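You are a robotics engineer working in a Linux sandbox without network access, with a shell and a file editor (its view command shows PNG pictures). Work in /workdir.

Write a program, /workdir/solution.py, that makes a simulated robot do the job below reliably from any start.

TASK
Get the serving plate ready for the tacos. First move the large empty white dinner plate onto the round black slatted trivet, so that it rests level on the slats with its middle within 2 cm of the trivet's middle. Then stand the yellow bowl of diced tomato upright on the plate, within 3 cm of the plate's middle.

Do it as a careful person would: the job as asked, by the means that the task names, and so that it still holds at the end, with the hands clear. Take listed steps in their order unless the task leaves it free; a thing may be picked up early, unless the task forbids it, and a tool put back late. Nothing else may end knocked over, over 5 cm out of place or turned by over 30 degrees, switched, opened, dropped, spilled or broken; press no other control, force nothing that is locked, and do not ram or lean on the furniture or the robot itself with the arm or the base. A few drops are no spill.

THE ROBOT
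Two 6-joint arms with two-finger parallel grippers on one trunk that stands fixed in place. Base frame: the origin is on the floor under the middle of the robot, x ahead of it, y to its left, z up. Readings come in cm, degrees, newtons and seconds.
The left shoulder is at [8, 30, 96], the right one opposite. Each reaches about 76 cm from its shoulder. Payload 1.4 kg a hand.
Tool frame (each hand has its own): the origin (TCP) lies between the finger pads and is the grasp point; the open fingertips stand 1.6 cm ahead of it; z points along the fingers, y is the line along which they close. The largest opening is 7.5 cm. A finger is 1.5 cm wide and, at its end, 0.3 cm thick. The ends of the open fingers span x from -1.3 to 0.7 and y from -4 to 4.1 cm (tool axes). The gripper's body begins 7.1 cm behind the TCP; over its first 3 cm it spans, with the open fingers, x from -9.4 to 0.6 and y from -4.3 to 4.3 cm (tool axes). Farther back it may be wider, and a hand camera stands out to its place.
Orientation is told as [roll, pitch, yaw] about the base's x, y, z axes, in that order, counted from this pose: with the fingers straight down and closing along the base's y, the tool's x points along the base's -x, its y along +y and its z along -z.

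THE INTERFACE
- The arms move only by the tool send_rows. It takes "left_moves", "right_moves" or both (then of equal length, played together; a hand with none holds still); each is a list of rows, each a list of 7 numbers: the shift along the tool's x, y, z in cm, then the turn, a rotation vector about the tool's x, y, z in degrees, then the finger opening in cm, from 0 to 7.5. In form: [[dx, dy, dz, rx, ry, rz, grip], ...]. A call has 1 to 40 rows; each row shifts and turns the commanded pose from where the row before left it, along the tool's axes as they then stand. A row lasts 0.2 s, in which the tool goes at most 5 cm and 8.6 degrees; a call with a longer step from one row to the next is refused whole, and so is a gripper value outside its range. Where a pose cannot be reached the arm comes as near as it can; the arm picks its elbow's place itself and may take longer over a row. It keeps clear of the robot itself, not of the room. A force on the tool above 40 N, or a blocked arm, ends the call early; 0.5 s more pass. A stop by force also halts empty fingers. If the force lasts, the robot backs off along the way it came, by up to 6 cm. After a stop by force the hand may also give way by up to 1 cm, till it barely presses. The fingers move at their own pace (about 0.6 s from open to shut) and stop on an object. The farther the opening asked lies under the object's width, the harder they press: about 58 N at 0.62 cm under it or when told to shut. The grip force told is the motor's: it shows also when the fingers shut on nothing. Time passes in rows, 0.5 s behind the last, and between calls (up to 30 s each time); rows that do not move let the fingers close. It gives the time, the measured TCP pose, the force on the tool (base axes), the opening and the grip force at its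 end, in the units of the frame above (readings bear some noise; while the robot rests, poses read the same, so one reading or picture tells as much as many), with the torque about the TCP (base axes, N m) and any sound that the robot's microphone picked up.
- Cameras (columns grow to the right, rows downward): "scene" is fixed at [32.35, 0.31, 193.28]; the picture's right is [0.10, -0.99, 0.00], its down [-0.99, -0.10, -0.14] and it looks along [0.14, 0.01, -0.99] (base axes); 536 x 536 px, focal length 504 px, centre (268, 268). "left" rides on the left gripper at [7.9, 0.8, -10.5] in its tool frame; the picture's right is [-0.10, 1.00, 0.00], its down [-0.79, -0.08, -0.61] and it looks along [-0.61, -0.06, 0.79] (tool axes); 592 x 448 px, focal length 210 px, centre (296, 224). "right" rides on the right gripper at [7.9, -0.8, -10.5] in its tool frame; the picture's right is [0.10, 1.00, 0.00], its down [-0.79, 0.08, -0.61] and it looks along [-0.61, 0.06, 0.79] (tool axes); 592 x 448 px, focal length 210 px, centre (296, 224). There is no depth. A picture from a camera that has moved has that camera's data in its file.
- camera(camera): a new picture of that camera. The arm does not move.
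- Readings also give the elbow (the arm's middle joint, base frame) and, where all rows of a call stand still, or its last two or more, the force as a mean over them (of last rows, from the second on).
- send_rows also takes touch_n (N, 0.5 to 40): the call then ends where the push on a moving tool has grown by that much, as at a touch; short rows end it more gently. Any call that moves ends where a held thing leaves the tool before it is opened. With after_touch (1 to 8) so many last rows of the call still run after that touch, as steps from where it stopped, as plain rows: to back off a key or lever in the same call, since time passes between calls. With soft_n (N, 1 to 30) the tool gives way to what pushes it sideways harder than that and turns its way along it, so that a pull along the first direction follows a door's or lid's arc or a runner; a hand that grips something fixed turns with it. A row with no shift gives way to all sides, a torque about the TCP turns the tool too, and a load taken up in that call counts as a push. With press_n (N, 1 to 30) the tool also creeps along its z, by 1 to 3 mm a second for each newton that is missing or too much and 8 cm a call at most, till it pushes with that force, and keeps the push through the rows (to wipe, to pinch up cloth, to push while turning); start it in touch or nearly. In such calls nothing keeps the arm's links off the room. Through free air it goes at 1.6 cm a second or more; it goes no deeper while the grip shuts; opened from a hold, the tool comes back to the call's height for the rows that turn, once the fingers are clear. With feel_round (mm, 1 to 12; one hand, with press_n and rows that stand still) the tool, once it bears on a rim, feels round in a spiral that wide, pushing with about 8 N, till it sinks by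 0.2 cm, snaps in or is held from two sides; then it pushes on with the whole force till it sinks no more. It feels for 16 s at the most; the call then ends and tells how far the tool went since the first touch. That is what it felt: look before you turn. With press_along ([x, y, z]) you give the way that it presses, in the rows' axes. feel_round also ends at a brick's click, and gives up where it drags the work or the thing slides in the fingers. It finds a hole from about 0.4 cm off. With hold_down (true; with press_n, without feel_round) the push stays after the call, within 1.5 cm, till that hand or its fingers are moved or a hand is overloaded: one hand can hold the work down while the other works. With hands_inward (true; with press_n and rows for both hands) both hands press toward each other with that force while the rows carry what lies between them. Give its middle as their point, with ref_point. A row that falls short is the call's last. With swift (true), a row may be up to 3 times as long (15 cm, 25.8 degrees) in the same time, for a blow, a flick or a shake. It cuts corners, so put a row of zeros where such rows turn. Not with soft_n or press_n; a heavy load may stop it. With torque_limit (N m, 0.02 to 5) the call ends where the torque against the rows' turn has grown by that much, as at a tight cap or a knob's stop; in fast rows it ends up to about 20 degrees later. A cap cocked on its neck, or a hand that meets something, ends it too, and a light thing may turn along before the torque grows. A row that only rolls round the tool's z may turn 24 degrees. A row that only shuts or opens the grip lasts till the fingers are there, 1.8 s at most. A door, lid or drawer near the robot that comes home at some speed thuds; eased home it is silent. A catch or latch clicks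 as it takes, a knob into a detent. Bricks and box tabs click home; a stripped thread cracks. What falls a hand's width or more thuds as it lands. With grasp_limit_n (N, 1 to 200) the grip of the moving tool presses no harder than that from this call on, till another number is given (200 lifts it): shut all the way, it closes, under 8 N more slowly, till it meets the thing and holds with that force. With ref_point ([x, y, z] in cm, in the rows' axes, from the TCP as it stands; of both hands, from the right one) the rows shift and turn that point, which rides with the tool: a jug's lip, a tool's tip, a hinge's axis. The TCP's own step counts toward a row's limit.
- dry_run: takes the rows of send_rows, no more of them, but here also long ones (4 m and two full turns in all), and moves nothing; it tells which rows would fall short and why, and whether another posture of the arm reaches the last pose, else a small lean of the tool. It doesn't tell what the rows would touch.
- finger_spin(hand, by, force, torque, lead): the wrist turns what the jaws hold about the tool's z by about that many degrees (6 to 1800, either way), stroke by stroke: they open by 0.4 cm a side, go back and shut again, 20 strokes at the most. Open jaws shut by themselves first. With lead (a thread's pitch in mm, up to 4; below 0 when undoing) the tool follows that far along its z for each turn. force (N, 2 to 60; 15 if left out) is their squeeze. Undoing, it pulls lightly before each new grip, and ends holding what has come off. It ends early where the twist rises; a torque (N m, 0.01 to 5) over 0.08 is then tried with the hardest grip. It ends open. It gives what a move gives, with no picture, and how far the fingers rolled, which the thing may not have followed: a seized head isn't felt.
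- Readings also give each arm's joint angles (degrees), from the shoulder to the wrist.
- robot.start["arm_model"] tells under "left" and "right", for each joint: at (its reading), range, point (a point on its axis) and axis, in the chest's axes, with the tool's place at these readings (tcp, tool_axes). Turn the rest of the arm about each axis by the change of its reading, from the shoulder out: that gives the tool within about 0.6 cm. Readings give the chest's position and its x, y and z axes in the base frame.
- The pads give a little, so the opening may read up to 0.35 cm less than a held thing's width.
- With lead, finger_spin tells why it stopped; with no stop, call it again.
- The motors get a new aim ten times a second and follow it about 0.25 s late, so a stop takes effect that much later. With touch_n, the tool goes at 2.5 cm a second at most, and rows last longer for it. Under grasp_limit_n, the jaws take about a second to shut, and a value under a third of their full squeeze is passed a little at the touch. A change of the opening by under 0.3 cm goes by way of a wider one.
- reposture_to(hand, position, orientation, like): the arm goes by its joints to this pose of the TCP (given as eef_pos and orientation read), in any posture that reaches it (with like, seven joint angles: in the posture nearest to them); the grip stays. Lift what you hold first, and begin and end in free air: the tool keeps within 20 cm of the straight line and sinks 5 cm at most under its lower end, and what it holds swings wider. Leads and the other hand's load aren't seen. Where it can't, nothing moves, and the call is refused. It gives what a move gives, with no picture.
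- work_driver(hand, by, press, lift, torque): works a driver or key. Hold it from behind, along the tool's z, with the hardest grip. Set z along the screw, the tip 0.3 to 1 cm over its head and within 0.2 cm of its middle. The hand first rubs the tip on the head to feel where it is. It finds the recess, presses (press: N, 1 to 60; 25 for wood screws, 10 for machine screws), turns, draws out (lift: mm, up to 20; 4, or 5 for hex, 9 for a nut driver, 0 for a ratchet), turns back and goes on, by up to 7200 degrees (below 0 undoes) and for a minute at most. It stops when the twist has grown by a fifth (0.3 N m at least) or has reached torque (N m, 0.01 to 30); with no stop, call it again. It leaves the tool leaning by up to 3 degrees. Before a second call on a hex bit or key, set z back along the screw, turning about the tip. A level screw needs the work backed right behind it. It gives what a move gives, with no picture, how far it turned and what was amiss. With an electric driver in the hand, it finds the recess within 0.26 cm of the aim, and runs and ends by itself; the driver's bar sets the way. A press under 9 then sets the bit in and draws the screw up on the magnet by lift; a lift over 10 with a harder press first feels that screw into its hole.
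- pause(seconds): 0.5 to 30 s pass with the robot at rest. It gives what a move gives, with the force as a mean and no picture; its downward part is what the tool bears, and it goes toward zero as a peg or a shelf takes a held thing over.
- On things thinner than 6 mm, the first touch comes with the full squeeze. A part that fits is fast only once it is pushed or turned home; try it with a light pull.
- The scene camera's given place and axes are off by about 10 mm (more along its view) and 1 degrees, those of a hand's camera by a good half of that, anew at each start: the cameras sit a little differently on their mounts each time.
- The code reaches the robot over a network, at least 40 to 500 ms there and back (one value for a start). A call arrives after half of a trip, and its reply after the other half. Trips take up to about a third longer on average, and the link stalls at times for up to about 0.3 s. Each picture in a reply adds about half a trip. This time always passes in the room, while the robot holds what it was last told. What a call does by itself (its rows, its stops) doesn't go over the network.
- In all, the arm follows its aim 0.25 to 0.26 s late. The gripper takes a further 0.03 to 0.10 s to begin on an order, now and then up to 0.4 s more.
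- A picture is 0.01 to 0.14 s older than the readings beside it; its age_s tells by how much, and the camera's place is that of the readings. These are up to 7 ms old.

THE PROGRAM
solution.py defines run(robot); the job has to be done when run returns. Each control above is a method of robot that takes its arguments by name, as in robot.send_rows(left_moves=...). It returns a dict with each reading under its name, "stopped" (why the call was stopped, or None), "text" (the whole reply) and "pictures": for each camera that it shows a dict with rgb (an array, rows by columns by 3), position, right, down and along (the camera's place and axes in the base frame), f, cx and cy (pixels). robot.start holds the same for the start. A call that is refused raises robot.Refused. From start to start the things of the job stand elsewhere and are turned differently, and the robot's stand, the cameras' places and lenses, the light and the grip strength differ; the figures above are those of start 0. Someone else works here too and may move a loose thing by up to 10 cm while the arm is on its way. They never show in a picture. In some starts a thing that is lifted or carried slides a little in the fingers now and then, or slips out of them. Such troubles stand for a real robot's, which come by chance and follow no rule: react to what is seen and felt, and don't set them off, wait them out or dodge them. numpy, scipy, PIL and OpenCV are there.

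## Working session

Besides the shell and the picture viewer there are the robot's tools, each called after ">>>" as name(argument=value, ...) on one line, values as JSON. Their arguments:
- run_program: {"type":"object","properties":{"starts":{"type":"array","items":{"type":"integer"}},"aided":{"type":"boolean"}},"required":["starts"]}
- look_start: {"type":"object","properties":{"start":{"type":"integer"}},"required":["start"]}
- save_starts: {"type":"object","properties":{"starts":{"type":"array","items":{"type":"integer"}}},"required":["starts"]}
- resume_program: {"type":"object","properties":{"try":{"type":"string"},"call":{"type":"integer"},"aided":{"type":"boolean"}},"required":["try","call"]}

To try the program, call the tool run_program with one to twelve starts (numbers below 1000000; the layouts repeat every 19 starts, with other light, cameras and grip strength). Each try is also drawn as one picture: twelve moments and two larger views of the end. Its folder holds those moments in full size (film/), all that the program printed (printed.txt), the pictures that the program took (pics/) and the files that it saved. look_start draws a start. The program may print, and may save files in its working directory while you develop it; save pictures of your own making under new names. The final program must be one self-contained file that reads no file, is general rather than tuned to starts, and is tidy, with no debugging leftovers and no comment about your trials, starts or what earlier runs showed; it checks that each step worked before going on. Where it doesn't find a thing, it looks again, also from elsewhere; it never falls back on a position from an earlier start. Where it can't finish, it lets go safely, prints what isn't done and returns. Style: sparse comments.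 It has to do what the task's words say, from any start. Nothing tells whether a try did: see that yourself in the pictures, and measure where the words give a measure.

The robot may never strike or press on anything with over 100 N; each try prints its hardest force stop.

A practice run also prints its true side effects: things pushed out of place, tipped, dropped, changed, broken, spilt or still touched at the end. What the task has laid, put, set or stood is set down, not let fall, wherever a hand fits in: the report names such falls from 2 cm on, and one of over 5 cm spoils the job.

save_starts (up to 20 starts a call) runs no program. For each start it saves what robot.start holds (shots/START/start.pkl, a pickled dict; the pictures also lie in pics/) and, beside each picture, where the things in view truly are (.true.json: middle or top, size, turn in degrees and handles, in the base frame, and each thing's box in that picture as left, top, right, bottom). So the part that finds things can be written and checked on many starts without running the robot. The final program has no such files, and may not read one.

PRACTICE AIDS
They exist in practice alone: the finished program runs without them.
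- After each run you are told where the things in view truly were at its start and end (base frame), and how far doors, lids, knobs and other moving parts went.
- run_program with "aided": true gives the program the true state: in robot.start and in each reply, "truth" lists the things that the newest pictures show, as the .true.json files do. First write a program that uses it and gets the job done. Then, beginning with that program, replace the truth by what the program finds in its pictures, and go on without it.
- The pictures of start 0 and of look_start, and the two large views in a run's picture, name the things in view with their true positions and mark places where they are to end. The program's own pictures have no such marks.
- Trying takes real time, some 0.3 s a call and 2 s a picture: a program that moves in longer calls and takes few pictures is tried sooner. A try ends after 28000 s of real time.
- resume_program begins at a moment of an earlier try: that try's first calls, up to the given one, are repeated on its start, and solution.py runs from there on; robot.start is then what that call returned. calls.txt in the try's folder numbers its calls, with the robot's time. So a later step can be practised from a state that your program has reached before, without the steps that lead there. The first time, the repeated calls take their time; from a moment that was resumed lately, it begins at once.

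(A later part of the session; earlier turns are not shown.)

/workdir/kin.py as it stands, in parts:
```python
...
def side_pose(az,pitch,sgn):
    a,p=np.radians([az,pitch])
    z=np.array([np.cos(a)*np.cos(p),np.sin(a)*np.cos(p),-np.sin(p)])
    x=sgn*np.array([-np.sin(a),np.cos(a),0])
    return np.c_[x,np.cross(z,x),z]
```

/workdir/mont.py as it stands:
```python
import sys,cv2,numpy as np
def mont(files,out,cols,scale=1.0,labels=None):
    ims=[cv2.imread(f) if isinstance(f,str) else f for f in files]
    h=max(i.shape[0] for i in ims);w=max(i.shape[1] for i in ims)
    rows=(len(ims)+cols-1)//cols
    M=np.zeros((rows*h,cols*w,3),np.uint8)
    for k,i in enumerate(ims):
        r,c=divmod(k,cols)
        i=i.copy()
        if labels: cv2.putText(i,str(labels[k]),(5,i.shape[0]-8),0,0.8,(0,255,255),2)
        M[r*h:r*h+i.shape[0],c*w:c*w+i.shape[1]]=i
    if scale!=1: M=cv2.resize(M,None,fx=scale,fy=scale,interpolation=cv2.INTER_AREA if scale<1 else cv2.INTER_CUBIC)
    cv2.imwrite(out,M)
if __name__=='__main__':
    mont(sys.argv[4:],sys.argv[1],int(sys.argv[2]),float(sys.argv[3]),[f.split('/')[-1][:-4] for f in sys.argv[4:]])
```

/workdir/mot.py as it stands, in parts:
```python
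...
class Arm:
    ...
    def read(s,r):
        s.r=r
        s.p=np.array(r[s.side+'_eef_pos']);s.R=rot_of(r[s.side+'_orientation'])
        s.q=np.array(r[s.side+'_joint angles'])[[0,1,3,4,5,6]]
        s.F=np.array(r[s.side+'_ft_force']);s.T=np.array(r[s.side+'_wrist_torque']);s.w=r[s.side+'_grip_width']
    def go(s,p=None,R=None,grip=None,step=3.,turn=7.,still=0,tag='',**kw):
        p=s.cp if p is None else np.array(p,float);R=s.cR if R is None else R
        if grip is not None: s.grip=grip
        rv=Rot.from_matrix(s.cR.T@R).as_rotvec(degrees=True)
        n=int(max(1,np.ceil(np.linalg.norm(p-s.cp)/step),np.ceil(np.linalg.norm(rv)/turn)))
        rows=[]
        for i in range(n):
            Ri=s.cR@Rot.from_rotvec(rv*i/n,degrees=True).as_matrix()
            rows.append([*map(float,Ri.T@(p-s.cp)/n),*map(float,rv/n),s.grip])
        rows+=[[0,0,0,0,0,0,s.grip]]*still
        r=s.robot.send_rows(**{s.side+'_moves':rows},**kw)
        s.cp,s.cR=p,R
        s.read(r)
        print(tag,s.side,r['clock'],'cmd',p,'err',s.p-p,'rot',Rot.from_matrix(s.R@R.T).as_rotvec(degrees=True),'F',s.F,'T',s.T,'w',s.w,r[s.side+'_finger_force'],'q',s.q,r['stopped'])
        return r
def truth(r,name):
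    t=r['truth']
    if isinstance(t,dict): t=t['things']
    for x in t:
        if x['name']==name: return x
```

View /workdir/runs/002_start0/film.png

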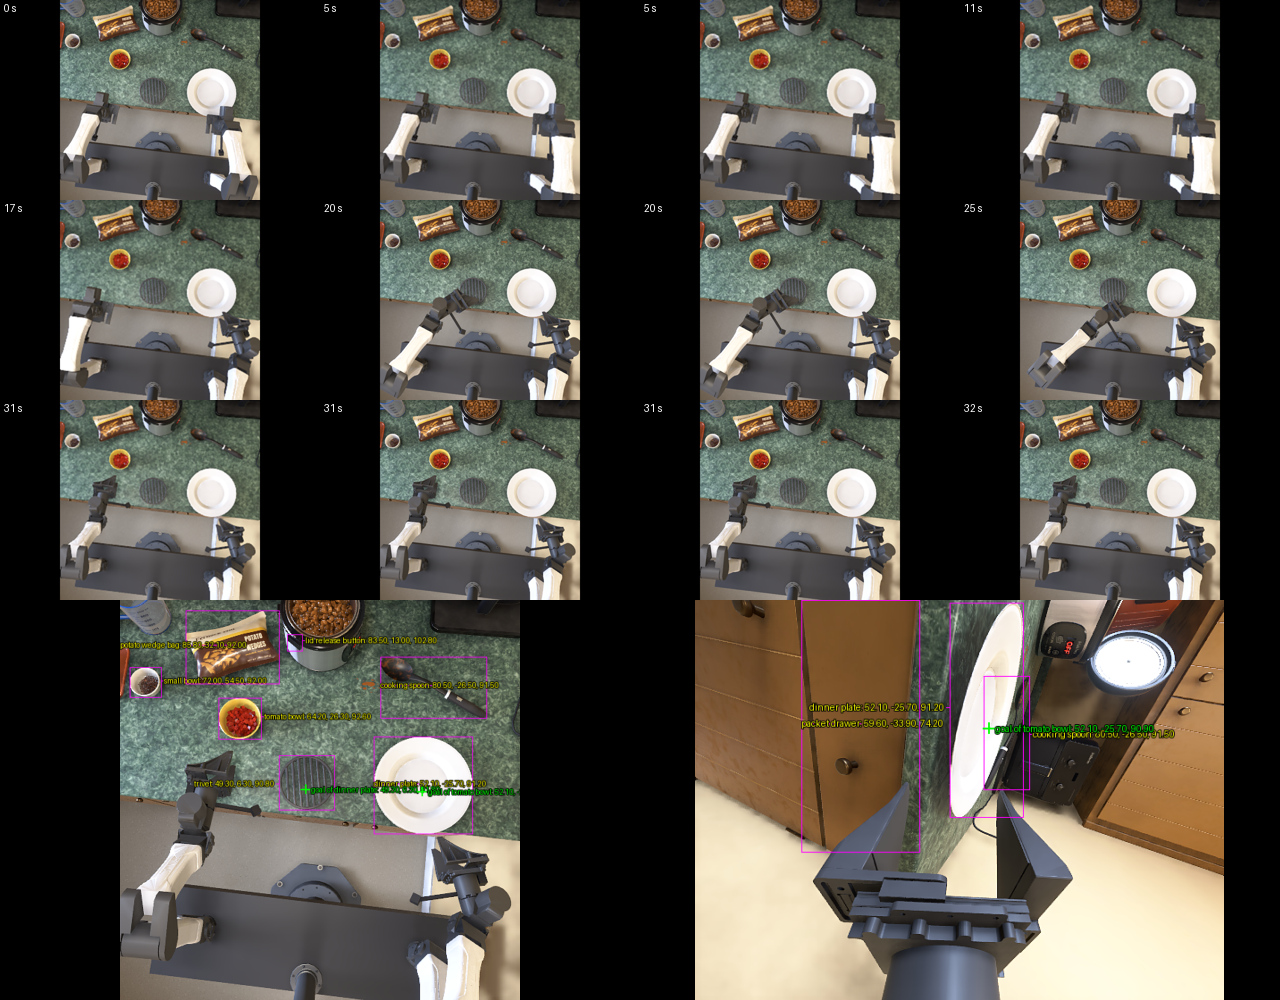

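```bash
cd /workdir; P=runs/002_start0/pics; python3 -c "
import cv2
from mont import mont
P='$P/'
r=lambda n,k:cv2.rotate(cv2.imread(P+n+'.png'),k)
mont([r('020_left',0),r('025_left',0),r('032_left',0),r('021_right',2),r('026_right',2),cv2.imread(P+'024_scene.png')[:,88:]],'a.png',3,1.2)
"
```

```text
(no output)
```

View /workdir/a.png

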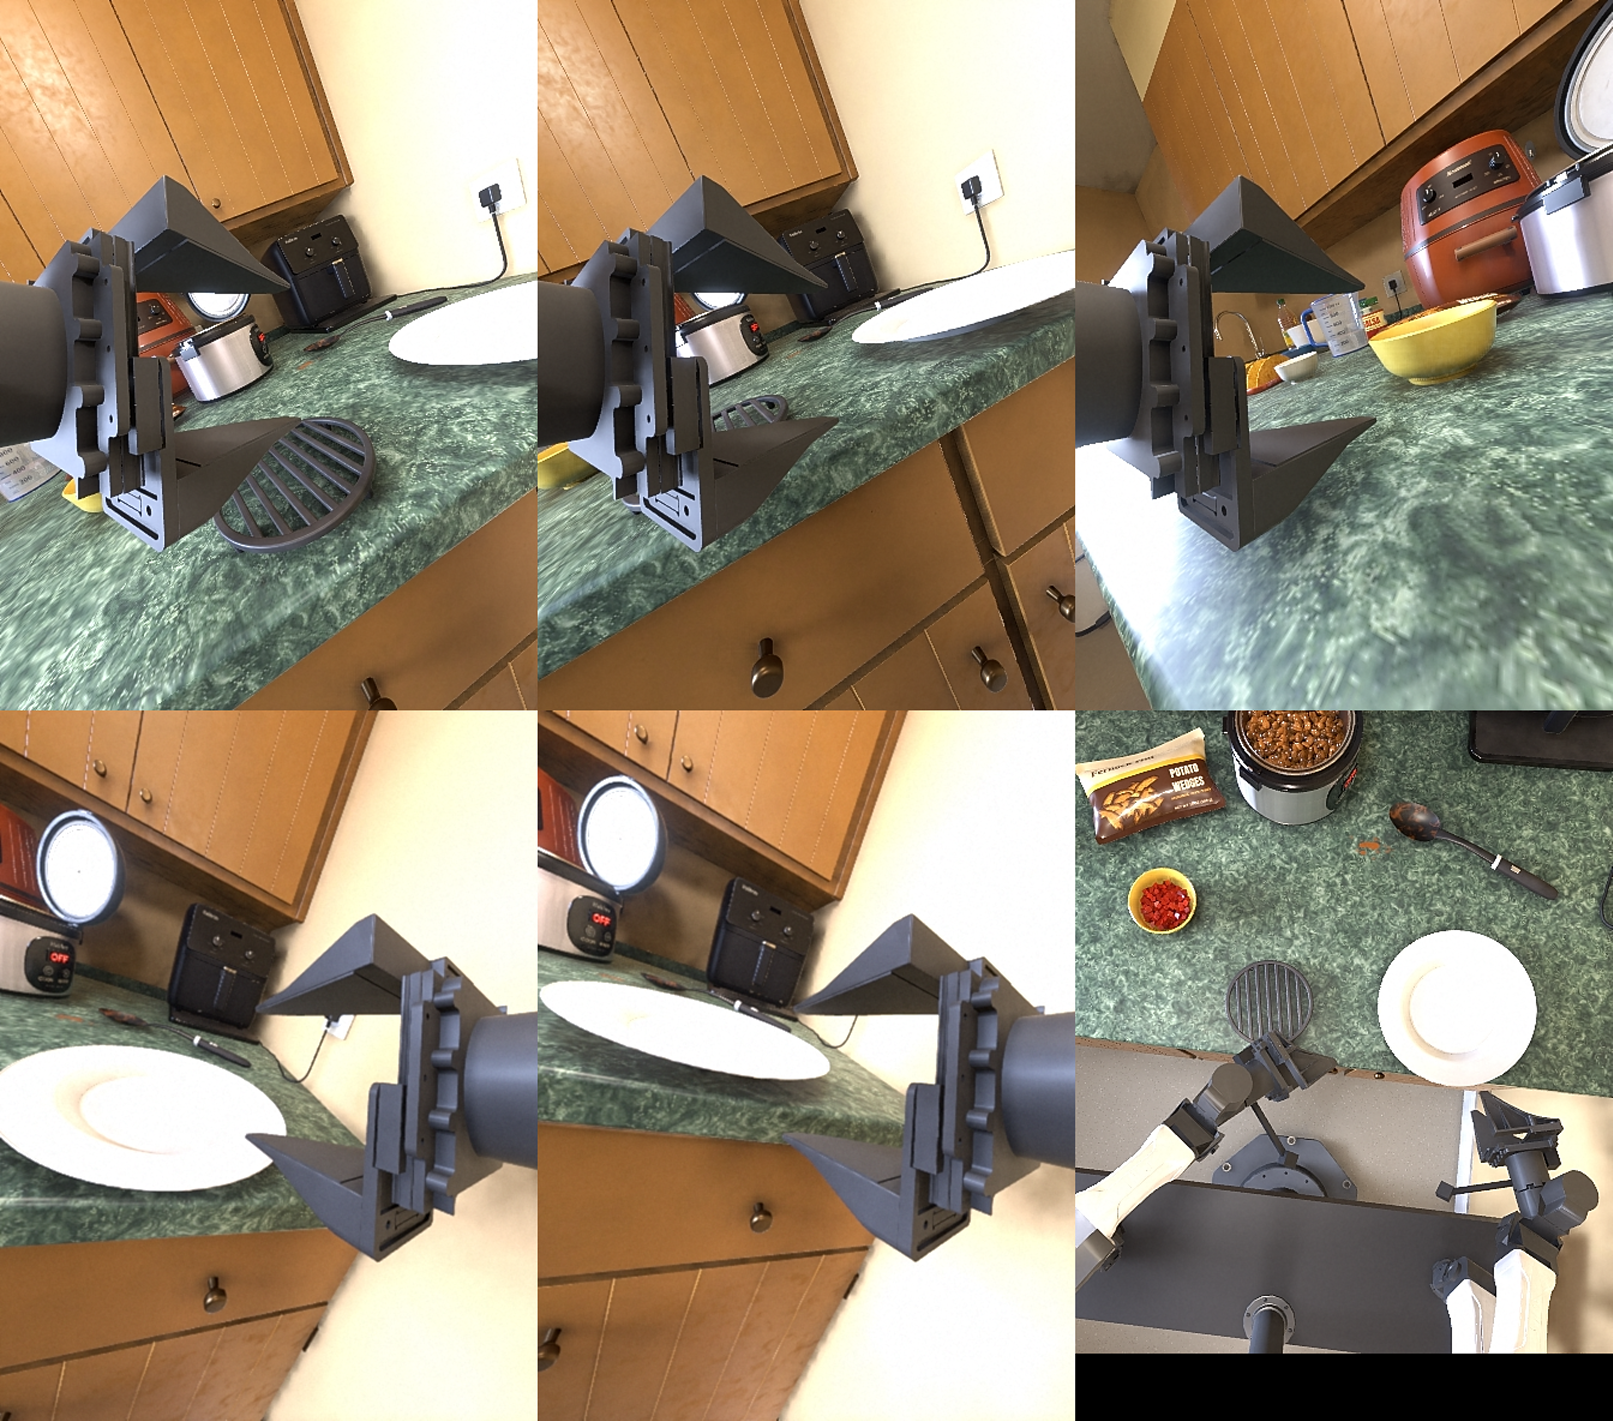

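```bash
cd /workdir; cat > dev.py <<'E'
import json,cv2,numpy as np,pickle
from mont import mont
np.set_printoptions(precision=2,suppress=True,linewidth=200)
def load(f):
    d=json.load(open(f+'.json'));d={k:(np.array(v) if isinstance(v,list) else v) for k,v in d.items()}
    d['rgb']=cv2.imread(f+'.png')[:,:,::-1].copy();return d
def proj(p,X):
    D=(np.asarray(X)-p['position'])@np.array([p['right'],p['down'],p['along']]).T
    return D[...,:2]/D[...,2:]*p['f']+[p['cx'],p['cy']]
def circ(c,r,n=120):
    a=np.linspace(0,2*np.pi,n,endpoint=False);return np.array(c)+r*np.c_[np.cos(a),np.sin(a),0*a]
def dots(im,uv,col=(0,0,255),s=1):
    for u in uv:
        if np.all(np.abs(u)<3000): cv2.circle(im,(int(round(u[0]*s)),int(round(u[1]*s))),1,col,-1)
E
python3 -c "
from dev import *
o=[]
for n,k in [('020_left',0),('025_left',0),('032_left',0),('021_right',2),('026_right',2),('024_scene',None)]:
    p=load('runs/002_start0/pics/'+n);im=p['rgb'][:,:,::-1].copy()
    for c,r in [((52.1,-25.7,92.4),13.4),((49.3,6.3,91.3),7.65),((64.2,26.3,95.1),5.7)]: dots(im,proj(p,circ(c,r,60)))
    o.append(cv2.rotate(im,k) if k is not None else im[:,88:])
mont(o,'a.png',3,1)
"
```

```text
(no output)
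```

View /workdir/a.png

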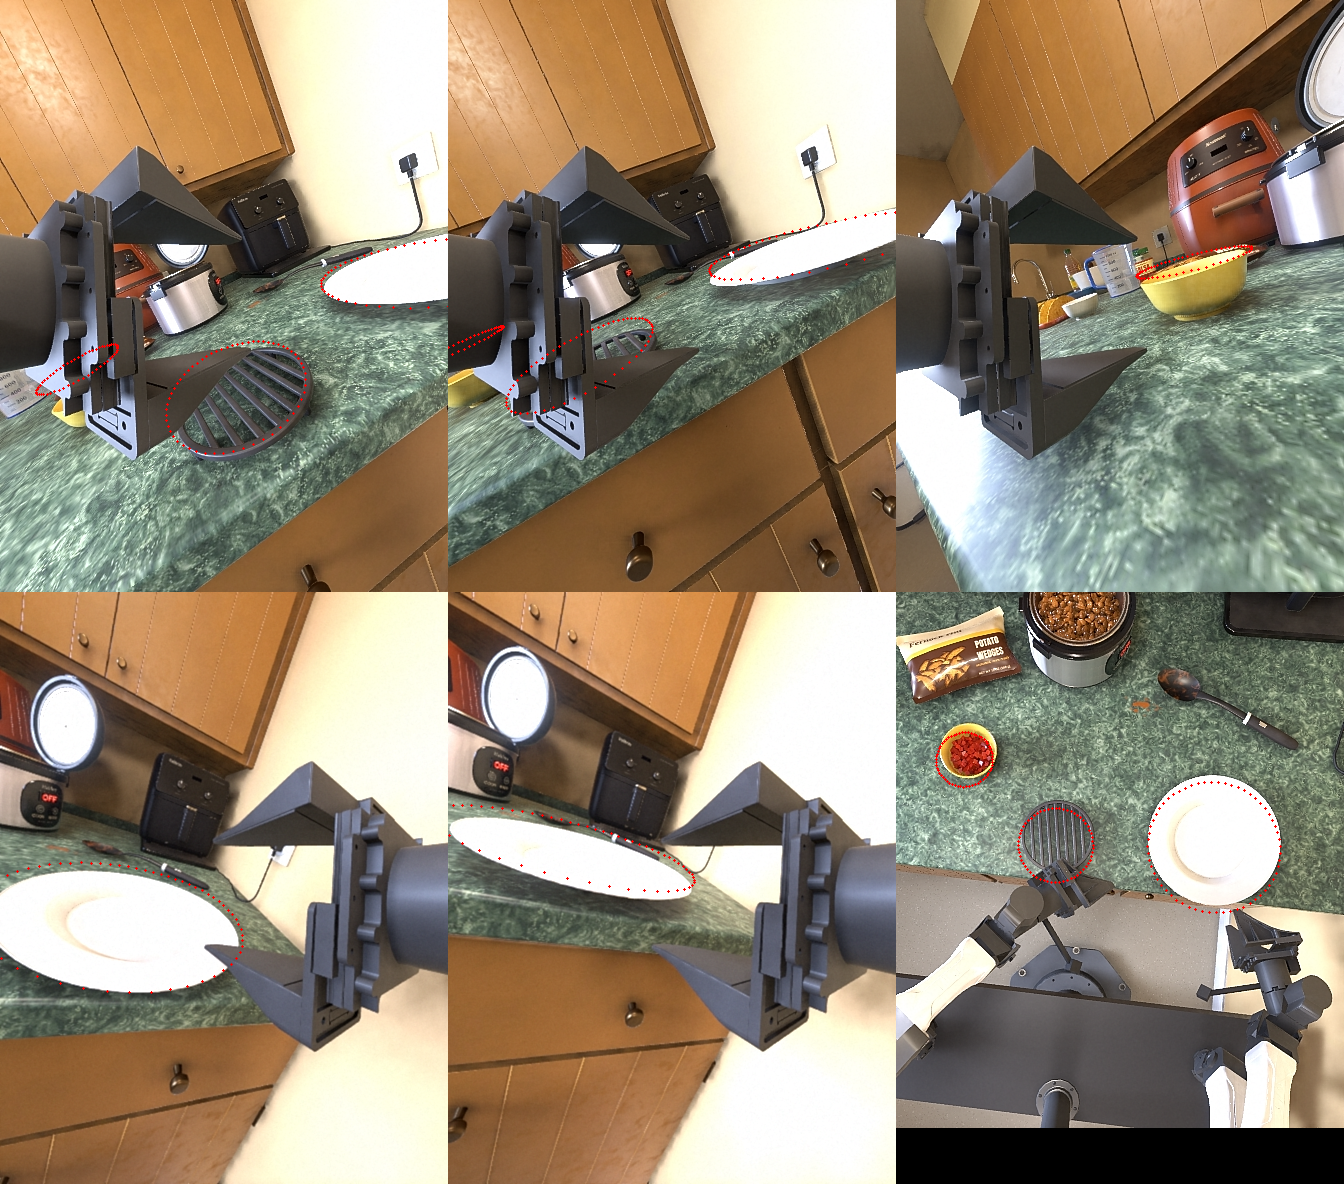

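```bash
cd /workdir; cat > e2.py <<'E'
def run(robot):
    L,R=Arm(robot,'left'),Arm(robot,'right')
    c=np.array(truth(robot.start,'dinner plate')['centre']);c[2]=90
    t=np.array(truth(robot.start,'trivet')['centre']);t[2]=90
    def snap():
        for cam in ['left','right']: r=robot.camera(camera=cam)
        x=truth(r,'dinner plate');print('   ',x['centre'],x['tilt'],x['foot_top_z'])
    R.go(R.cp+[0,0,12]);L.go(L.cp+[0,0,12])
    az=15;u=np.array([np.cos(np.radians(az)),np.sin(np.radians(az)),0]);Z=np.array([0,0,1.])
    R.go(c-u*16+10*Z,side_pose(az,20,1),grip=3.5)
    L.go([38,-10,100],side_pose(-45,5,-1))
    L.go([38,-13,93.5],grip=0)
    R.go(c-u*16+3.5*Z);snap()
    R.go(c-u*11+3.3*Z,step=1);snap()
    for i in range(5): R.go(R.cp-0.4*Z)
    snap()
    R.go(c-u*11+2.3*Z,grip=2)
    R.go(c-u*11+1.9*Z,grip=0,still=3);snap()
    for i in range(3): R.go(R.cp+1.5*Z,step=.5);snap()
    R.go(R.cp+1.5*Z,step=.5);snap()
E
cat kin.py mot.py e2.py > solution.py
```

```text
(no output)
```

>>> run_program(starts=[0], aided=true)

```text
start 0: the program ran to its end; ended at 35 s after 34 calls; force stops 0; side effects: dinner plate is still touched; picture: runs/003_start0/film.png
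truly, at the start (base frame, cm): dinner plate middle [52.1, -25.7, 91.2], turned 10.0 degrees; trivet middle [49.3, 6.3, 90.8], turned -169.0 degrees; tomato bowl middle [64.2, 26.3, 92.6], turned 43.0 degrees; packet drawer middle [59.6, -33.9, 74.2], slid to 0.0 (shut 0.0, open 34.0); utensil drawer middle [59.6, 50.6, 74.2], slid to 0.0 (shut 0.0, open 34.0); linen drawer middle [59.6, 8.4, 74.2], slid to 0.0 (shut 0.0, open 34.0)
truly, at the end (base frame, cm): dinner plate middle [51.4, -25.7, 92.8], turned 10.0 degrees; trivet middle [49.3, 6.3, 90.8], turned -169.0 degrees; tomato bowl middle [64.2, 26.3, 92.6], turned 43.0 degrees; packet drawer middle [59.6, -33.9, 74.2], slid to 0.0 (shut 0.0, open 34.0); linen drawer middle [59.6, 8.4, 74.2], slid to 0.0 (shut 0.0, open 34.0); cooking spoon middle [80.5, -26.5, 91.5], turned 68.0 degrees; black air fryer plug middle [69.0, -53.8, 106.2], turned -180.0 degrees
truly, parts that move: packet drawer slides from 0 (shut) to 340 (open) mm: 0 at the start, 0 to 0 on the way, 0 at the end; utensil drawer slides from 0 (shut) to 340 (open) mm: 0 at the start, 0 to 0 on the way, 0 at the end; linen drawer slides from 0 (shut) to 340 (open) mm: 0 at the start, 0 to 0 on the way, 0 at the end

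    [52.1, -25.7, 91.2] 0 [90.0, 92.5]
 right 15.9 cmd [ 41.47 -28.55  93.3 ] err [-0.45 -0.   -0.3 ] rot [0.06 0.53 0.3 ] F [-2.8 -0.1 -1.6] T [-0.03 -0.04  0.06] w 3.5 0.1 q [-18.2  -2.5 160.8 -44.1  58.9  77.1] None
    [52.1, -25.7, 91.2] 0 [90.0, 92.5]
 right 17.7 cmd [ 41.47 -28.55  92.9 ] err [-0.29 -0.03 -0.15] rot [-0.08  0.29  0.3 ] F [-2.5 -1.7  3.5] T [-0.02  0.11  0.08] w 3.5 0.0 q [-18.   -1.1 160.8 -45.8  59.   77.2] None
 right 18.6 cmd [ 41.47 -28.55  92.5 ] err [-0.1  -0.08 -0.02] rot [-0.12  0.07  0.3 ] F [-2.7 -0.4  2.4] T [-0.04  0.08  0.03] w 3.5 0.1 q [-18.    0.4 160.7 -47.5  59.   77.2] None
 right 19.6 cmd [ 41.47 -28.55  92.1 ] err [ 0.04 -0.03  0.11] rot [-0.26 -0.17  0.3 ] F [-1.7 -1.5  3.3] T [0.   0.04 0.08] w 3.5 0.1 q [-17.8   1.8 160.9 -49.4  59.2  77.3] None
 right 20.6 cmd [ 41.47 -28.55  91.7 ] err [-0.05 -0.01  0.11] rot [-0.17 -0.15  0.3 ] F [-0.5 -1.3  2.7] T [0.03 0.08 0.07] w 3.5 0.1 q [-17.8   2.8 161.2 -50.7  59.1  77.2] None
 right 21.5 cmd [ 41.47 -28.55  91.3 ] err [ 0.08 -0.04  0.37] rot [-0.33 -0.71  0.3 ] F [-1.6 -1.6  3.8] T [0.01 0.13 0.04] w 3.5 0.1 q [-17.8   4.2 161.4 -52.8  59.1  77.3] None
    [52.1, -25.7, 91.2] 0 [90.0, 92.5]
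 right 23.8 cmd [ 41.47 -28.55  92.3 ] err [-0.3   0.05 -0.17] rot [0.19 0.46 0.  ] F [-0.6  0.  -2.7] T [-0.03 -0.01  0.03] w 1.99 0.1 q [-17.8   0.9 161.4 -48.5  59.4  77.6] None
 right 25.4 cmd [ 41.47 -28.55  91.9 ] err [0.04 0.02 0.74] rot [-0.13 -1.8   0.41] F [-3.2  0.4  2.7] T [ 0.16 -0.3  -0.03] w 0.24 58.9 q [-17.9   2.  161.4 -51.8  58.8  77.8] None
    [52.5, -25.6, 91.7] 3 [89.5, 93.8]
 right 27.6 cmd [ 41.47 -28.55  93.4 ] err [-0.    0.03 -0.16] rot [ 0.13 -0.48  0.3 ] F [ 4.  -0.6 -6.1] T [ 0.07 -0.38  0.05] w 0.23 58.2 q [-17.8  -1.3 160.3 -46.2  59.1  77.8] None
    [52.4, -25.6, 91.9] 5 [89.5, 94.3]
 right 29.7 cmd [ 41.47 -28.55  94.9 ] err [-0.33  0.08 -0.91] rot [ 0.59  1.29 -0.09] F [ 0.7  0.3 -5.3] T [ 0.05 -0.18  0.01] w 0.22 58.2 q [-17.7  -5.8 159.3 -38.8  59.5  77.8] None
    [52.0, -25.7, 92.2] 7 [89.2, 95.2]
 right 31.9 cmd [ 41.47 -28.55  96.4 ] err [-0.62  0.1  -1.66] rot [ 0.81  2.8  -0.37] F [ 1.4 -0.4 -6.6] T [ 0.   -0.09  0.03] w 0.22 58.1 q [-17.8  -9.4 158.  -32.3  59.8  77.6] None
    [51.7, -25.7, 92.4] 9 [88.9, 96.0]
 right 34.1 cmd [ 41.47 -28.55  97.9 ] err [-0.82  0.05 -2.3 ] rot [ 1.18  4.55 -0.52] F [ 4.   0.4 -7.4] T [0.03 0.   0.01] w 0.22 58.1 q [-17.8 -12.7 156.1 -25.3  60.1  77.6] None
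    [51.4, -25.7, 92.8] 12 [88.4, 97.1]
```

```bash
cd /workdir; ls runs/003_start0/pics/*.png | xargs -n1 basename | tr '\n' ' '; python3 -c "
import cv2,glob
from mont import mont
L=sorted(glob.glob('runs/003_start0/pics/*left.png'))[1:]
R=sorted(glob.glob('runs/003_start0/pics/*right.png'))[1:]
k=[1,2,3,4,5,7]
mont([cv2.resize(cv2.rotate(cv2.imread(L[i]),0)[160:340,240:448],None,fx=2.4,fy=2.4,interpolation=cv2.INTER_CUBIC) for i in k],'a.png',3,1)
mont([cv2.rotate(cv2.imread(R[i]),2)[170:420,:320] for i in k],'b.png',3,1.5)
"
```

```text
000_left.png 000_right.png 000_scene.png 009_left.png 010_right.png 012_left.png 013_right.png 020_left.png 021_right.png 025_left.png 026_right.png 028_left.png 029_right.png 032_left.png 033_right.png 035_left.png 036_right.png 038_left.png 039_right.png 
```

View /workdir/a.png

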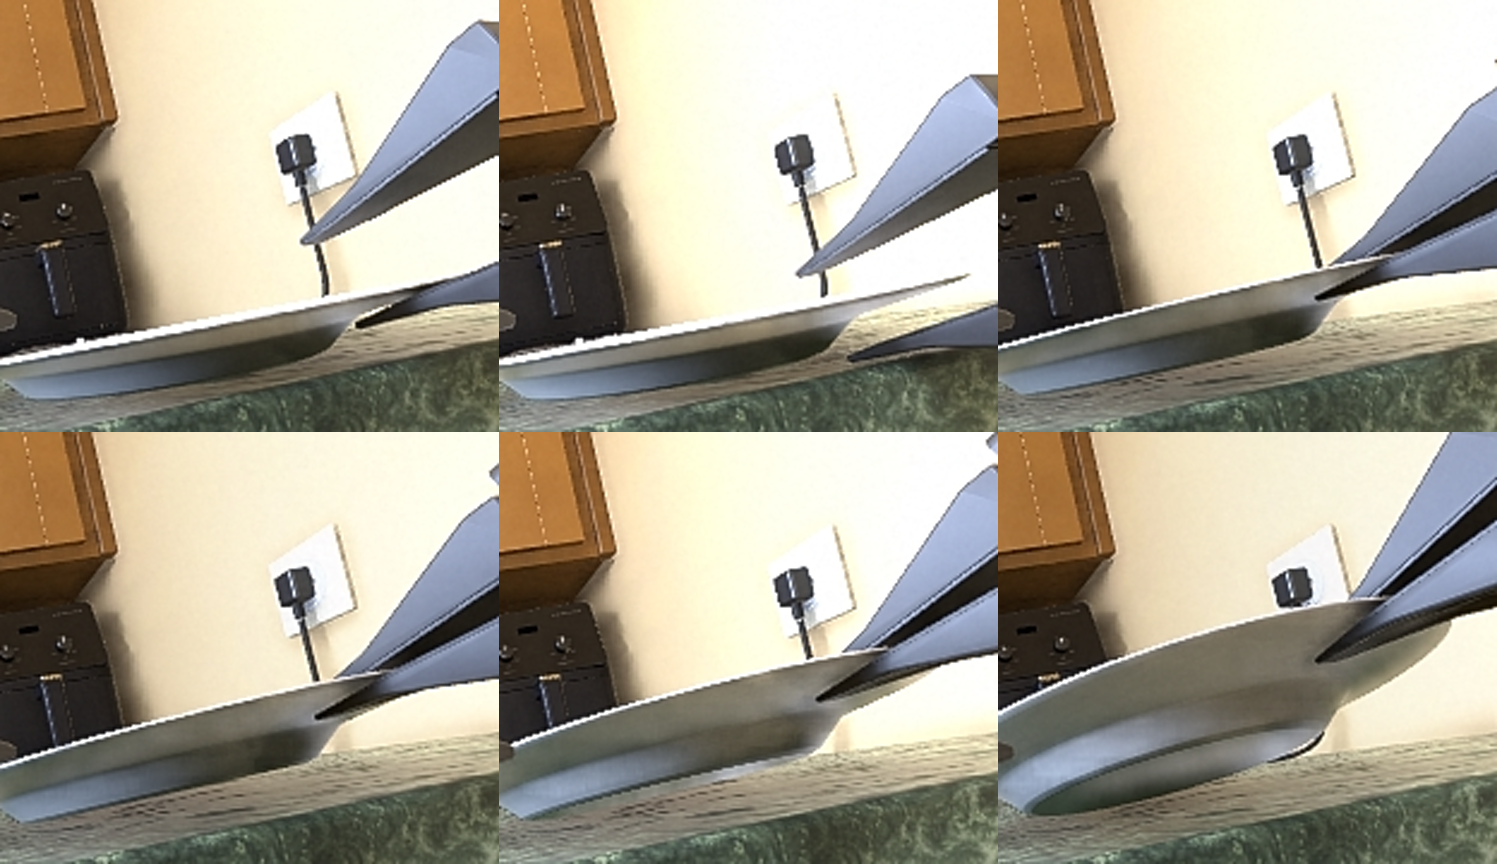

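View /workdir/b.png

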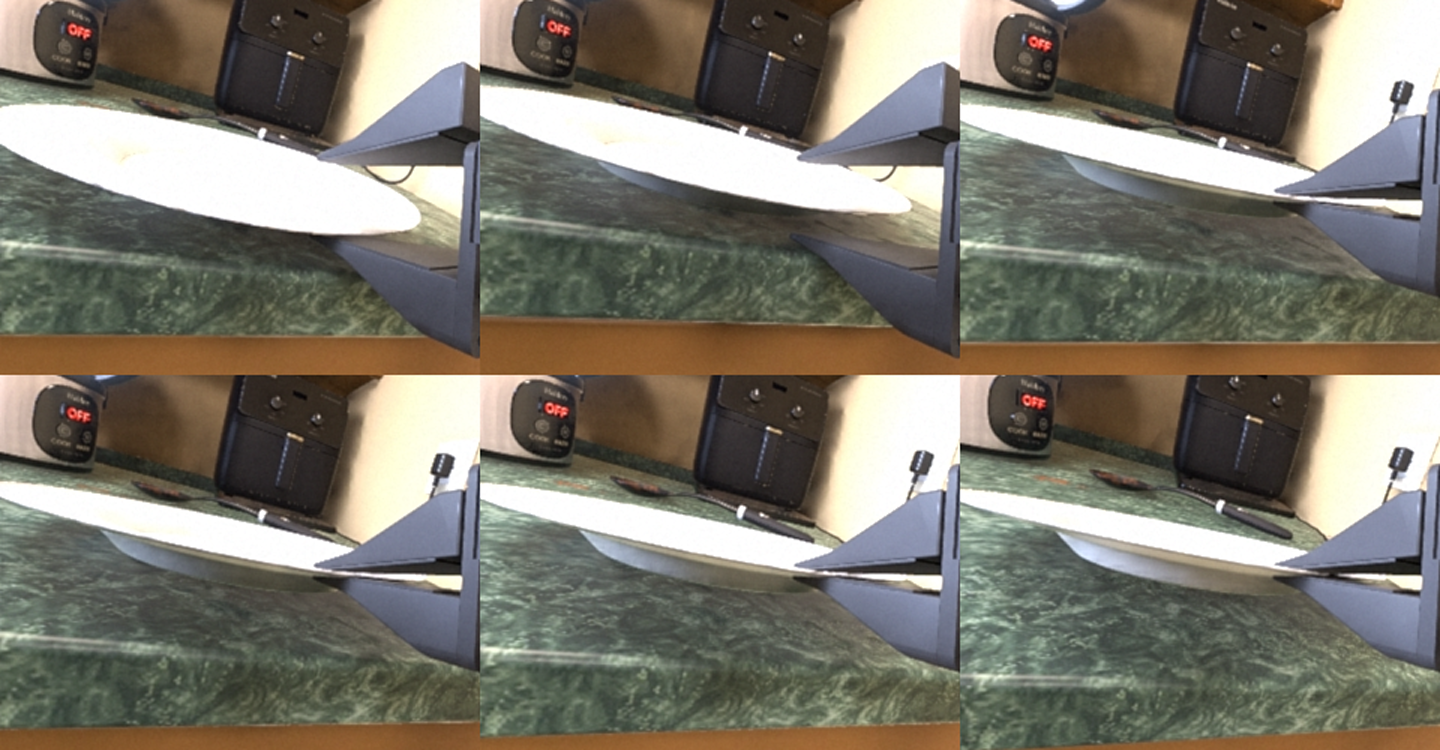

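```bash
cd /workdir; cat > e3.py <<'E'
def run(robot):
    L,R=Arm(robot,'left'),Arm(robot,'right')
    c=np.array(truth(robot.start,'dinner plate')['centre']);c[2]=90
    t=np.array(truth(robot.start,'trivet')['centre']);t[2]=90
    def snap(cams=['left','right']):
        for cam in cams: r=robot.camera(camera=cam)
        x=truth(r,'dinner plate');print('   ',x['centre'],x['tilt'],x['foot_top_z'],'meas',R.p,'pitch',np.degrees(np.arcsin(-R.R[2,2])).round(1),'roll',np.degrees(np.arcsin(R.R[2,0])).round(1))
    def fix(p,Rd,g=1,**k):
        R.go(R.cp+g*(p-R.p),Rot.from_rotvec(g*Rot.from_matrix(Rd@R.R.T).as_rotvec()).as_matrix()@R.cR,**k)
    R.go(R.cp+[0,0,12]);L.go(L.cp+[0,0,12])
    az=15;u=np.array([np.cos(np.radians(az)),np.sin(np.radians(az)),0]);Z=np.array([0,0,1.])
    R.go(c-u*16+10*Z,side_pose(az,17,1),grip=3.5)
    L.go([36,20,102],side_pose(-15,5,-1))
    L.go([36,20,95],grip=0)
    R.go(c-u*16+3*Z)
    R.go(c-u*10.7+2.6*Z,step=1);snap()
    R.go(c-u*10.7+2.1*Z,grip=2)
    R.go(c-u*10.7+2*Z,grip=0,still=3);snap()
    for i in range(5): fix(c-u*10.7+5.5*Z,side_pose(az,12,1),step=.7,turn=2);snap(['right'])
    snap()
    az=45;u=np.array([np.cos(np.radians(az)),np.sin(np.radians(az)),0])
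    for i in range(2): fix(t-u*10.7+5.5*Z,side_pose(az,12,1),step=1.5,turn=3);snap(['right'])
    snap(['left','right','scene'])
    p0,R0=R.cp,R.cR;p1,R1=t-u*10.7+3.5*Z,side_pose(az,16,1)
    rv=Rot.from_matrix(R1@R0.T).as_rotvec()
    for f in [.25,.5,.75,1]:
        R.go(p0+f*(p1-p0),Rot.from_rotvec(f*rv).as_matrix()@R0,step=.5);snap(['right'])
    snap()
    R.go(grip=3,still=2);snap()
    R.go(R.cp-u*7+Z);snap(['left','right','scene'])
E
cat kin.py mot.py e3.py > solution.py
```

```text
(no output)
```

>>> run_program(starts=[0], aided=true)

```text
start 0: the program ran to its end; ended at 49 s after 49 calls; force stops 0; side effects: none; picture: runs/004_start0/film.png
truly, at the start (base frame, cm): dinner plate middle [52.1, -25.7, 91.2], turned 10.0 degrees; trivet middle [49.3, 6.3, 90.8], turned -169.0 degrees; tomato bowl middle [64.2, 26.3, 92.6], turned 43.0 degrees; packet drawer middle [59.6, -33.9, 74.2], slid to 0.0 (shut 0.0, open 34.0); utensil drawer middle [59.6, 50.6, 74.2], slid to 0.0 (shut 0.0, open 34.0); linen drawer middle [59.6, 8.4, 74.2], slid to 0.0 (shut 0.0, open 34.0)
truly, at the end (base frame, cm): dinner plate middle [55.1, -31.1, 91.2], turned 2.0 degrees; trivet middle [49.3, 6.3, 90.8], turned -169.0 degrees; tomato bowl middle [64.2, 26.3, 92.6], turned 43.0 degrees; linen drawer middle [59.6, 8.4, 74.2], slid to 0.0 (shut 0.0, open 34.0); packet drawer middle [59.6, -33.9, 74.2], slid to 0.0 (shut 0.0, open 34.0)
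truly, parts that move: packet drawer slides from 0 (shut) to 340 (open) mm: 0 at the start, 0 to 0 on the way, 0 at the end; utensil drawer slides from 0 (shut) to 340 (open) mm: 0 at the start, 0 to 0 on the way, 0 at the end; linen drawer slides from 0 (shut) to 340 (open) mm: 0 at the start, 0 to 0 on the way, 0 at the end; lid release button slides from 0 (shut) to 4 (open) mm: -0 at the start, -0 to -0 on the way, -0 at the end; cook button slides from 0 (shut) to 2 (open) mm: -0 at the start, -0 to -0 on the way, -0 at the end
3 q [-18.3   0.2 162.5 -58.7  57.5  82.3] None
    [55.0, -32.3, 92.6] 11 [88.6, 96.6] meas [ 41.73 -28.53  95.58] pitch 11.8 roll 0.0
    [55.0, -32.3, 92.6] 11 [88.6, 96.6] meas [ 41.73 -28.53  95.58] pitch 11.8 roll 0.0
 right 33.7 cmd [42.23 -0.87 98.06] err [-0.17 -0.24  0.28] rot [-0.1  -0.62 -0.01] F [-4.  -2.8  3.1] T [ 0.03 -0.03  0.07] w 0.0 44.7 q [ 26.5  14.8 142.3 -60.5  70.   83.9] None
    [55.1, -31.1, 91.2] 0 [90.0, 92.5] meas [42.06 -1.11 98.34] pitch 6.3 roll -3.8
 right 35.5 cmd [41.91 -1.03 95.22] err [ 0.05 -0.1   0.57] rot [ 0.16 -1.32  0.32] F [ 1.5 -0.8  3.5] T [-0.02  0.02  0.02] w 0.0 44.5 q [ 27.2  16.4 142.7 -57.3  72.3  86. ] None
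    [55.1, -31.1, 91.2] 0 [90.0, 92.5] meas [41.96 -1.13 95.79] pitch 11.3 roll -0.3
    [55.1, -31.1, 91.2] 0 [90.0, 92.5] meas [41.96 -1.13 95.79] pitch 11.3 roll -0.3
 right 38.1 cmd [41.86 -1.09 94.79] err [ 0.07 -0.06  0.49] rot [ 0.47 -1.02  0.01] F [-0.9 -1.5  1.1] T [ 0.02 -0.06 -0.01] w 0.0 44.6 q [ 27.3  16.7 142.8 -56.7  72.7  86.1] None
    [55.1, -31.1, 91.2] 0 [90.0, 92.5] meas [41.93 -1.15 95.28] pitch 12.2 roll 0.0
 right 39.4 cmd [41.82 -1.15 94.36] err [ 0.04 -0.08  0.46] rot [ 0.57 -0.8   0.01] F [1.5 0.4 1.7] T [0.03 0.05 0.02] w 0.0 44.6 q [ 27.3  16.9 142.8 -55.9  72.9  85.9] None
    [55.1, -31.1, 91.2] 0 [90.0, 92.5] meas [41.86 -1.23 94.82] pitch 13.2 roll 0.1
 right 40.8 cmd [41.78 -1.21 93.93] err [ 0.02 -0.06  0.42] rot [ 0.75 -0.65  0.  ] F [-1.  -1.3  1.3] T [ 0.01  0.02 -0.01] w 0.0 44.7 q [ 27.3  17.1 142.8 -55.1  72.9  85.8] None
    [55.1, -31.1, 91.2] 0 [90.0, 92.5] meas [41.8  -1.27 94.35] pitch 14.1 roll 0.2
 right 42.2 cmd [41.73 -1.27 93.5 ] err [-0.08 -0.05  0.13] rot [ 0.42 -0.14 -0.  ] F [-0.7 -0.4 -2.4] T [ 0.1  -0.05  0.04] w 0.0 44.7 q [ 27.4  17.4 142.8 -53.9  73.   85.3] None
    [55.1, -31.1, 91.2] 0 [90.0, 92.5] meas [41.65 -1.32 93.63] pitch 15.6 roll 0.2
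    [55.1, -31.1, 91.2] 0 [90.0, 92.5] meas [41.65 -1.32 93.63] pitch 15.6 roll 0.2
 right 45.3 cmd [41.73 -1.27 93.5 ] err [-0.08 -0.07  0.08] rot [ 0.28 -0.14  0.1 ] F [-0.9 -1.6  1.7] T [0.03 0.04 0.03] w 3.0 0.0 q [ 27.3  17.5 142.8 -53.8  72.9  85.2] None
    [55.1, -31.1, 91.2] 0 [90.0, 92.5] meas [41.65 -1.34 93.58] pitch 15.7 roll 0.1
 right 47.5 cmd [36.78 -6.22 94.5 ] err [0.12 0.11 0.07] rot [ 0.21 -0.35 -0.1 ] F [ 4.2  3.1 -2.8] T [ 0.06 -0.06 -0.05] w 3.0 0.0 q [ 22.7   3.8 157.  -54.1  68.8  83.7] None
    [55.1, -31.1, 91.2] 0 [90.0, 92.5] meas [36.9  -6.11 94.57] pitch 15.6 roll -0.1
```

```bash
cd /workdir; sed -n 6,26p runs/004_start0/printed.txt | sed 's/ q \[.*//'
```

```text
 right 13.9 cmd [ 36.65 -29.84  93.  ] err [ 0.03 -0.18 -0.01] rot [-0.19 -0.05 -0.  ] F [ 0.9 -3.  -1.4] T [ 0.05 -0.01  0.06] w 3.5 0.1
 right 15.9 cmd [ 41.76 -28.47  92.6 ] err [-0.46 -0.07 -0.25] rot [0.01 0.73 0.  ] F [-3.7  1.9  3.2] T [ 0.05  0.12 -0.01] w 3.5 0.0
    [55.1, -32.5, 91.2] 0 [90.0, 92.5] meas [ 41.3  -28.54  92.35] pitch 17.7 roll 0.2
 right 17.7 cmd [ 41.76 -28.47  92.1 ] err [-0.31 -0.09 -0.23] rot [0.01 0.73 0.1 ] F [-1.6  0.   3.9] T [0.03 0.12 0.04] w 2.0 0.0
 right 19.2 cmd [ 41.76 -28.47  92.  ] err [-0.19 -0.06  0.07] rot [0.48 0.13 0.1 ] F [-2.1 -0.3  1.9] T [ 0.15 -0.17 -0.04] w 0.0 57.6
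    [55.2, -32.5, 91.2] 0 [90.0, 92.5] meas [ 41.57 -28.53  92.07] pitch 17.0 roll 0.5
 right 21.8 cmd [ 41.96 -28.41  95.43] err [-0.33 -0.08 -1.57] rot [ 1.1   3.69 -0.73] F [ 3.6 -0.9 -4. ] T [0.09 0.01 0.03] w 0.0 56.6
    [55.1, -32.4, 91.9] 5 [89.3, 94.5] meas [ 41.63 -28.49  93.86] pitch 15.3 roll 1.5
 right 23.6 cmd [ 42.09 -28.39  97.07] err [-0.4  -0.17 -2.38] rot [ 1.52  5.67 -1.49] F [ 3.5  0.4 -5.3] T [ 0.1   0.15 -0.15] w 0.0 56.7
    [55.1, -32.4, 92.3] 8 [89.2, 95.4] meas [ 41.69 -28.56  94.69] pitch 13.8 roll 0.9
 right 25.2 cmd [ 42.17 -28.3   97.88] err [-0.45 -0.25 -2.62] rot [ 1.67  6.23 -1.88] F [-0.4  0.2 -3.4] T [ 0.18  0.24 -0.14] w 0.0 57.0
    [55.0, -32.4, 92.5] 10 [88.8, 96.1] meas [ 41.72 -28.55  95.26] pitch 12.5 roll 0.3
 right 26.5 cmd [ 42.21 -28.22  98.12] err [-0.46 -0.33 -2.64] rot [ 1.66  6.23 -2.18] F [ 2.   0.8 -6.1] T [ 0.12  0.13 -0.03] w 0.0 57.5
    [55.0, -32.4, 92.6] 10 [88.7, 96.5] meas [ 41.75 -28.55  95.48] pitch 12.0 roll 0.0
 right 27.9 cmd [ 42.23 -28.14  98.14] err [-0.5  -0.39 -2.56] rot [ 1.68  6.05 -2.17] F [-2.8  2.8 -3.3] T [ 0.1   0.17 -0.21] w 0.0 58.3
    [55.0, -32.3, 92.6] 11 [88.6, 96.6] meas [ 41.73 -28.53  95.58] pitch 11.8 roll 0.0
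    [55.0, -32.3, 92.6] 11 [88.6, 96.6] meas [ 41.73 -28.53  95.58] pitch 11.8 roll 0.0
 right 33.7 cmd [42.23 -0.87 98.06] err [-0.17 -0.24  0.28] rot [-0.1  -0.62 -0.01] F [-4.  -2.8  3.1] T [ 0.03 -0.03  0.07] w 0.0 44.7
    [55.1, -31.1, 91.2] 0 [90.0, 92.5] meas [42.06 -1.11 98.34] pitch 6.3 roll -3.8
 right 35.5 cmd [41.91 -1.03 95.22] err [ 0.05 -0.1   0.57] rot [ 0.16 -1.32  0.32] F [ 1.5 -0.8  3.5] T [-0.02  0.02  0.02] w 0.0 44.5
    [55.1, -31.1, 91.2] 0 [90.0, 92.5] meas [41.96 -1.13 95.79] pitch 11.3 roll -0.3
```

```bash
cd /workdir; python3 - <<'E'
s=open('e3.py').read()
s=s.replace("""    R.go(c-u*16+3*Z)
""","""    R.go(c-u*16+3*Z)
    while True:
        c2=np.array(truth(robot.camera(camera='right'),'dinner plate')['centre']);c2[2]=90
        if np.linalg.norm(c2-c)<.5: break
        print('MOVED',c2);c=c2;R.go(R.cp+6*Z);R.go(c-u*16+9*Z);R.go(c-u*16+3*Z)
""")
open('e3.py','w').write(s)
s=open('mot.py').read().replace("'q',s.q,","")
open('mot.py','w').write(s)
E
cat kin.py mot.py e3.py > solution.py
```

```text
(no output)
```

>>> run_program(starts=[0], aided=true)

```text
start 0: the program ran to its end; ended at 54 s after 50 calls; force stops 0; side effects: none; picture: runs/005_start0/film.png
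truly, at the start (base frame, cm): dinner plate middle [52.1, -25.7, 91.2], turned 10.0 degrees; trivet middle [49.3, 6.3, 90.8], turned -169.0 degrees; tomato bowl middle [64.2, 26.3, 92.6], turned 43.0 degrees; packet drawer middle [59.6, -33.9, 74.2], slid to 0.0 (shut 0.0, open 34.0); utensil drawer middle [59.6, 50.6, 74.2], slid to 0.0 (shut 0.0, open 34.0); linen drawer middle [59.6, 8.4, 74.2], slid to 0.0 (shut 0.0, open 34.0)
truly, at the end (base frame, cm): dinner plate middle [49.5, 6.6, 92.8], turned 39.0 degrees; trivet middle [49.3, 6.3, 90.8], turned -169.0 degrees; tomato bowl middle [64.2, 26.3, 92.6], turned 43.0 degrees; linen drawer middle [59.6, 8.4, 74.2], slid to 0.0 (shut 0.0, open 34.0); packet drawer middle [59.6, -33.9, 74.2], slid to 0.0 (shut 0.0, open 34.0)
truly, parts that move: packet drawer slides from 0 (shut) to 340 (open) mm: 0 at the start, 0 to 0 on the way, 0 at the end; utensil drawer slides from 0 (shut) to 340 (open) mm: 0 at the start, 0 to 0 on the way, 0 at the end; linen drawer slides from 0 (shut) to 340 (open) mm: 0 at the start, 0 to 0 on the way, 0 at the end; cook button slides from 0 (shut) to 2 (open) mm: -0 at the start, -0 to -0 on the way, -0 at the end
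.12 -28.46 101.1 ] err [-1.11 -0.12 -5.81] rot [ 2.93 13.7  -1.63] F [-3.8  1.8 -1.5] T [-0.23  0.9  -0.05] w 0.28 58.4 None
    [52.7, -25.6, 94.6] 3 [92.5, 96.7] meas [ 42.01 -28.58  95.29] pitch 12.4 roll 0.6
 right 29.6 cmd [ 42.88 -28.35 101.31] err [-0.76 -0.18 -5.64] rot [ 2.94 13.05 -1.31] F [ 1.2 -1.3 -3.8] T [-0.13  0.88 -0.04] w 0.28 57.9 None
    [52.7, -25.6, 95.0] 2 [93.3, 96.8] meas [ 42.12 -28.53  95.67] pitch 11.4 roll -0.2
    [52.7, -25.6, 95.0] 2 [93.2, 96.8] meas [ 42.12 -28.53  95.67] pitch 11.4 roll -0.2
 right 35.4 cmd [ 42.49  -1.08 101.14] err [-1.13 -1.   -6.56] rot [-7.23 11.55 -0.68] F [-3.  -2.6 -3.3] T [-0.41  0.39 -0.01] w 0.28 58.2 None
    [49.0, 6.1, 93.4] 5 [90.5, 96.3] meas [41.36 -2.08 94.58] pitch 13.5 roll -3.1
 right 36.9 cmd [ 42.87  -0.27 102.06] err [-1.18 -1.04 -7.51] rot [-8.66 12.45 -0.51] F [-3.6 -1.9 -3.5] T [-0.52  0.52  0.05] w 0.28 58.4 None
    [49.5, 6.6, 93.4] 4 [90.9, 95.8] meas [41.69 -1.31 94.55] pitch 13.7 roll -0.7
    [49.5, 6.6, 93.4] 4 [90.9, 95.8] meas [41.69 -1.31 94.55] pitch 13.7 roll -0.7
 right 40.3 cmd [42.58 -0.52 99.92] err [-0.89 -0.73 -5.52] rot [-6.2   9.09 -0.59] F [-0.4 -0.2 -4.1] T [-0.32  0.22  0.03] w 0.28 58.2 None
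    [49.5, 6.7, 93.3] 4 [91.0, 95.7] meas [41.69 -1.25 94.4 ] pitch 13.9 roll -0.5
 right 42.5 cmd [42.3  -0.77 97.78] err [-0.54 -0.68 -3.57] rot [-4.1   5.81 -0.8 ] F [-0.7  0.9 -3.4] T [-0.12  0.04 -0.06] w 0.26 58.2 None
    [49.5, 6.7, 93.3] 4 [91.0, 95.5] meas [41.76 -1.45 94.21] pitch 14.4 roll -0.5
 right 44.6 cmd [42.02 -1.02 95.64] err [-0.33 -0.41 -1.71] rot [-2.02  2.66 -0.7 ] F [-1.5 -0.2 -0.1] T [-0.01  0.03 -0.1 ] w 0.25 57.9 None
    [49.5, 6.7, 93.2] 3 [91.1, 95.3] meas [41.69 -1.43 93.93] pitch 15.0 roll -0.4
 right 46.8 cmd [41.73 -1.27 93.5 ] err [-0.11 -0.16 -0.15] rot [-0.07 -0.21 -0.5 ] F [-3.  -0.8 -0.8] T [ 0.24 -0.22 -0.09] w 0.26 57.9 None
    [49.5, 6.7, 93.0] 1 [91.3, 94.6] meas [41.62 -1.43 93.35] pitch 15.9 roll -0.2
    [49.5, 6.7, 93.0] 1 [91.3, 94.6] meas [41.62 -1.43 93.35] pitch 15.9 roll -0.2
 right 50.0 cmd [41.73 -1.27 93.5 ] err [-0.09 -0.17 -0.24] rot [-0.28  0.   -0.5 ] F [-2.7 -1.5 -1.3] T [ 0.01 -0.07 -0.04] w 2.96 0.1 None
    [49.5, 6.6, 92.8] 0 [91.5, 94.0] meas [41.64 -1.44 93.26] pitch 16.2 roll -0.2
 right 52.2 cmd [36.78 -6.22 94.5 ] err [0.23 0.22 0.17] rot [ 0.21 -0.5  -0.1 ] F [ 4.   3.5 -2.7] T [ 0.05 -0.04 -0.07] w 2.96 0.1 None
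    [49.5, 6.6, 92.8] 0 [91.5, 94.0] meas [37.01 -6.   94.67] pitch 15.5 roll -0.2
```

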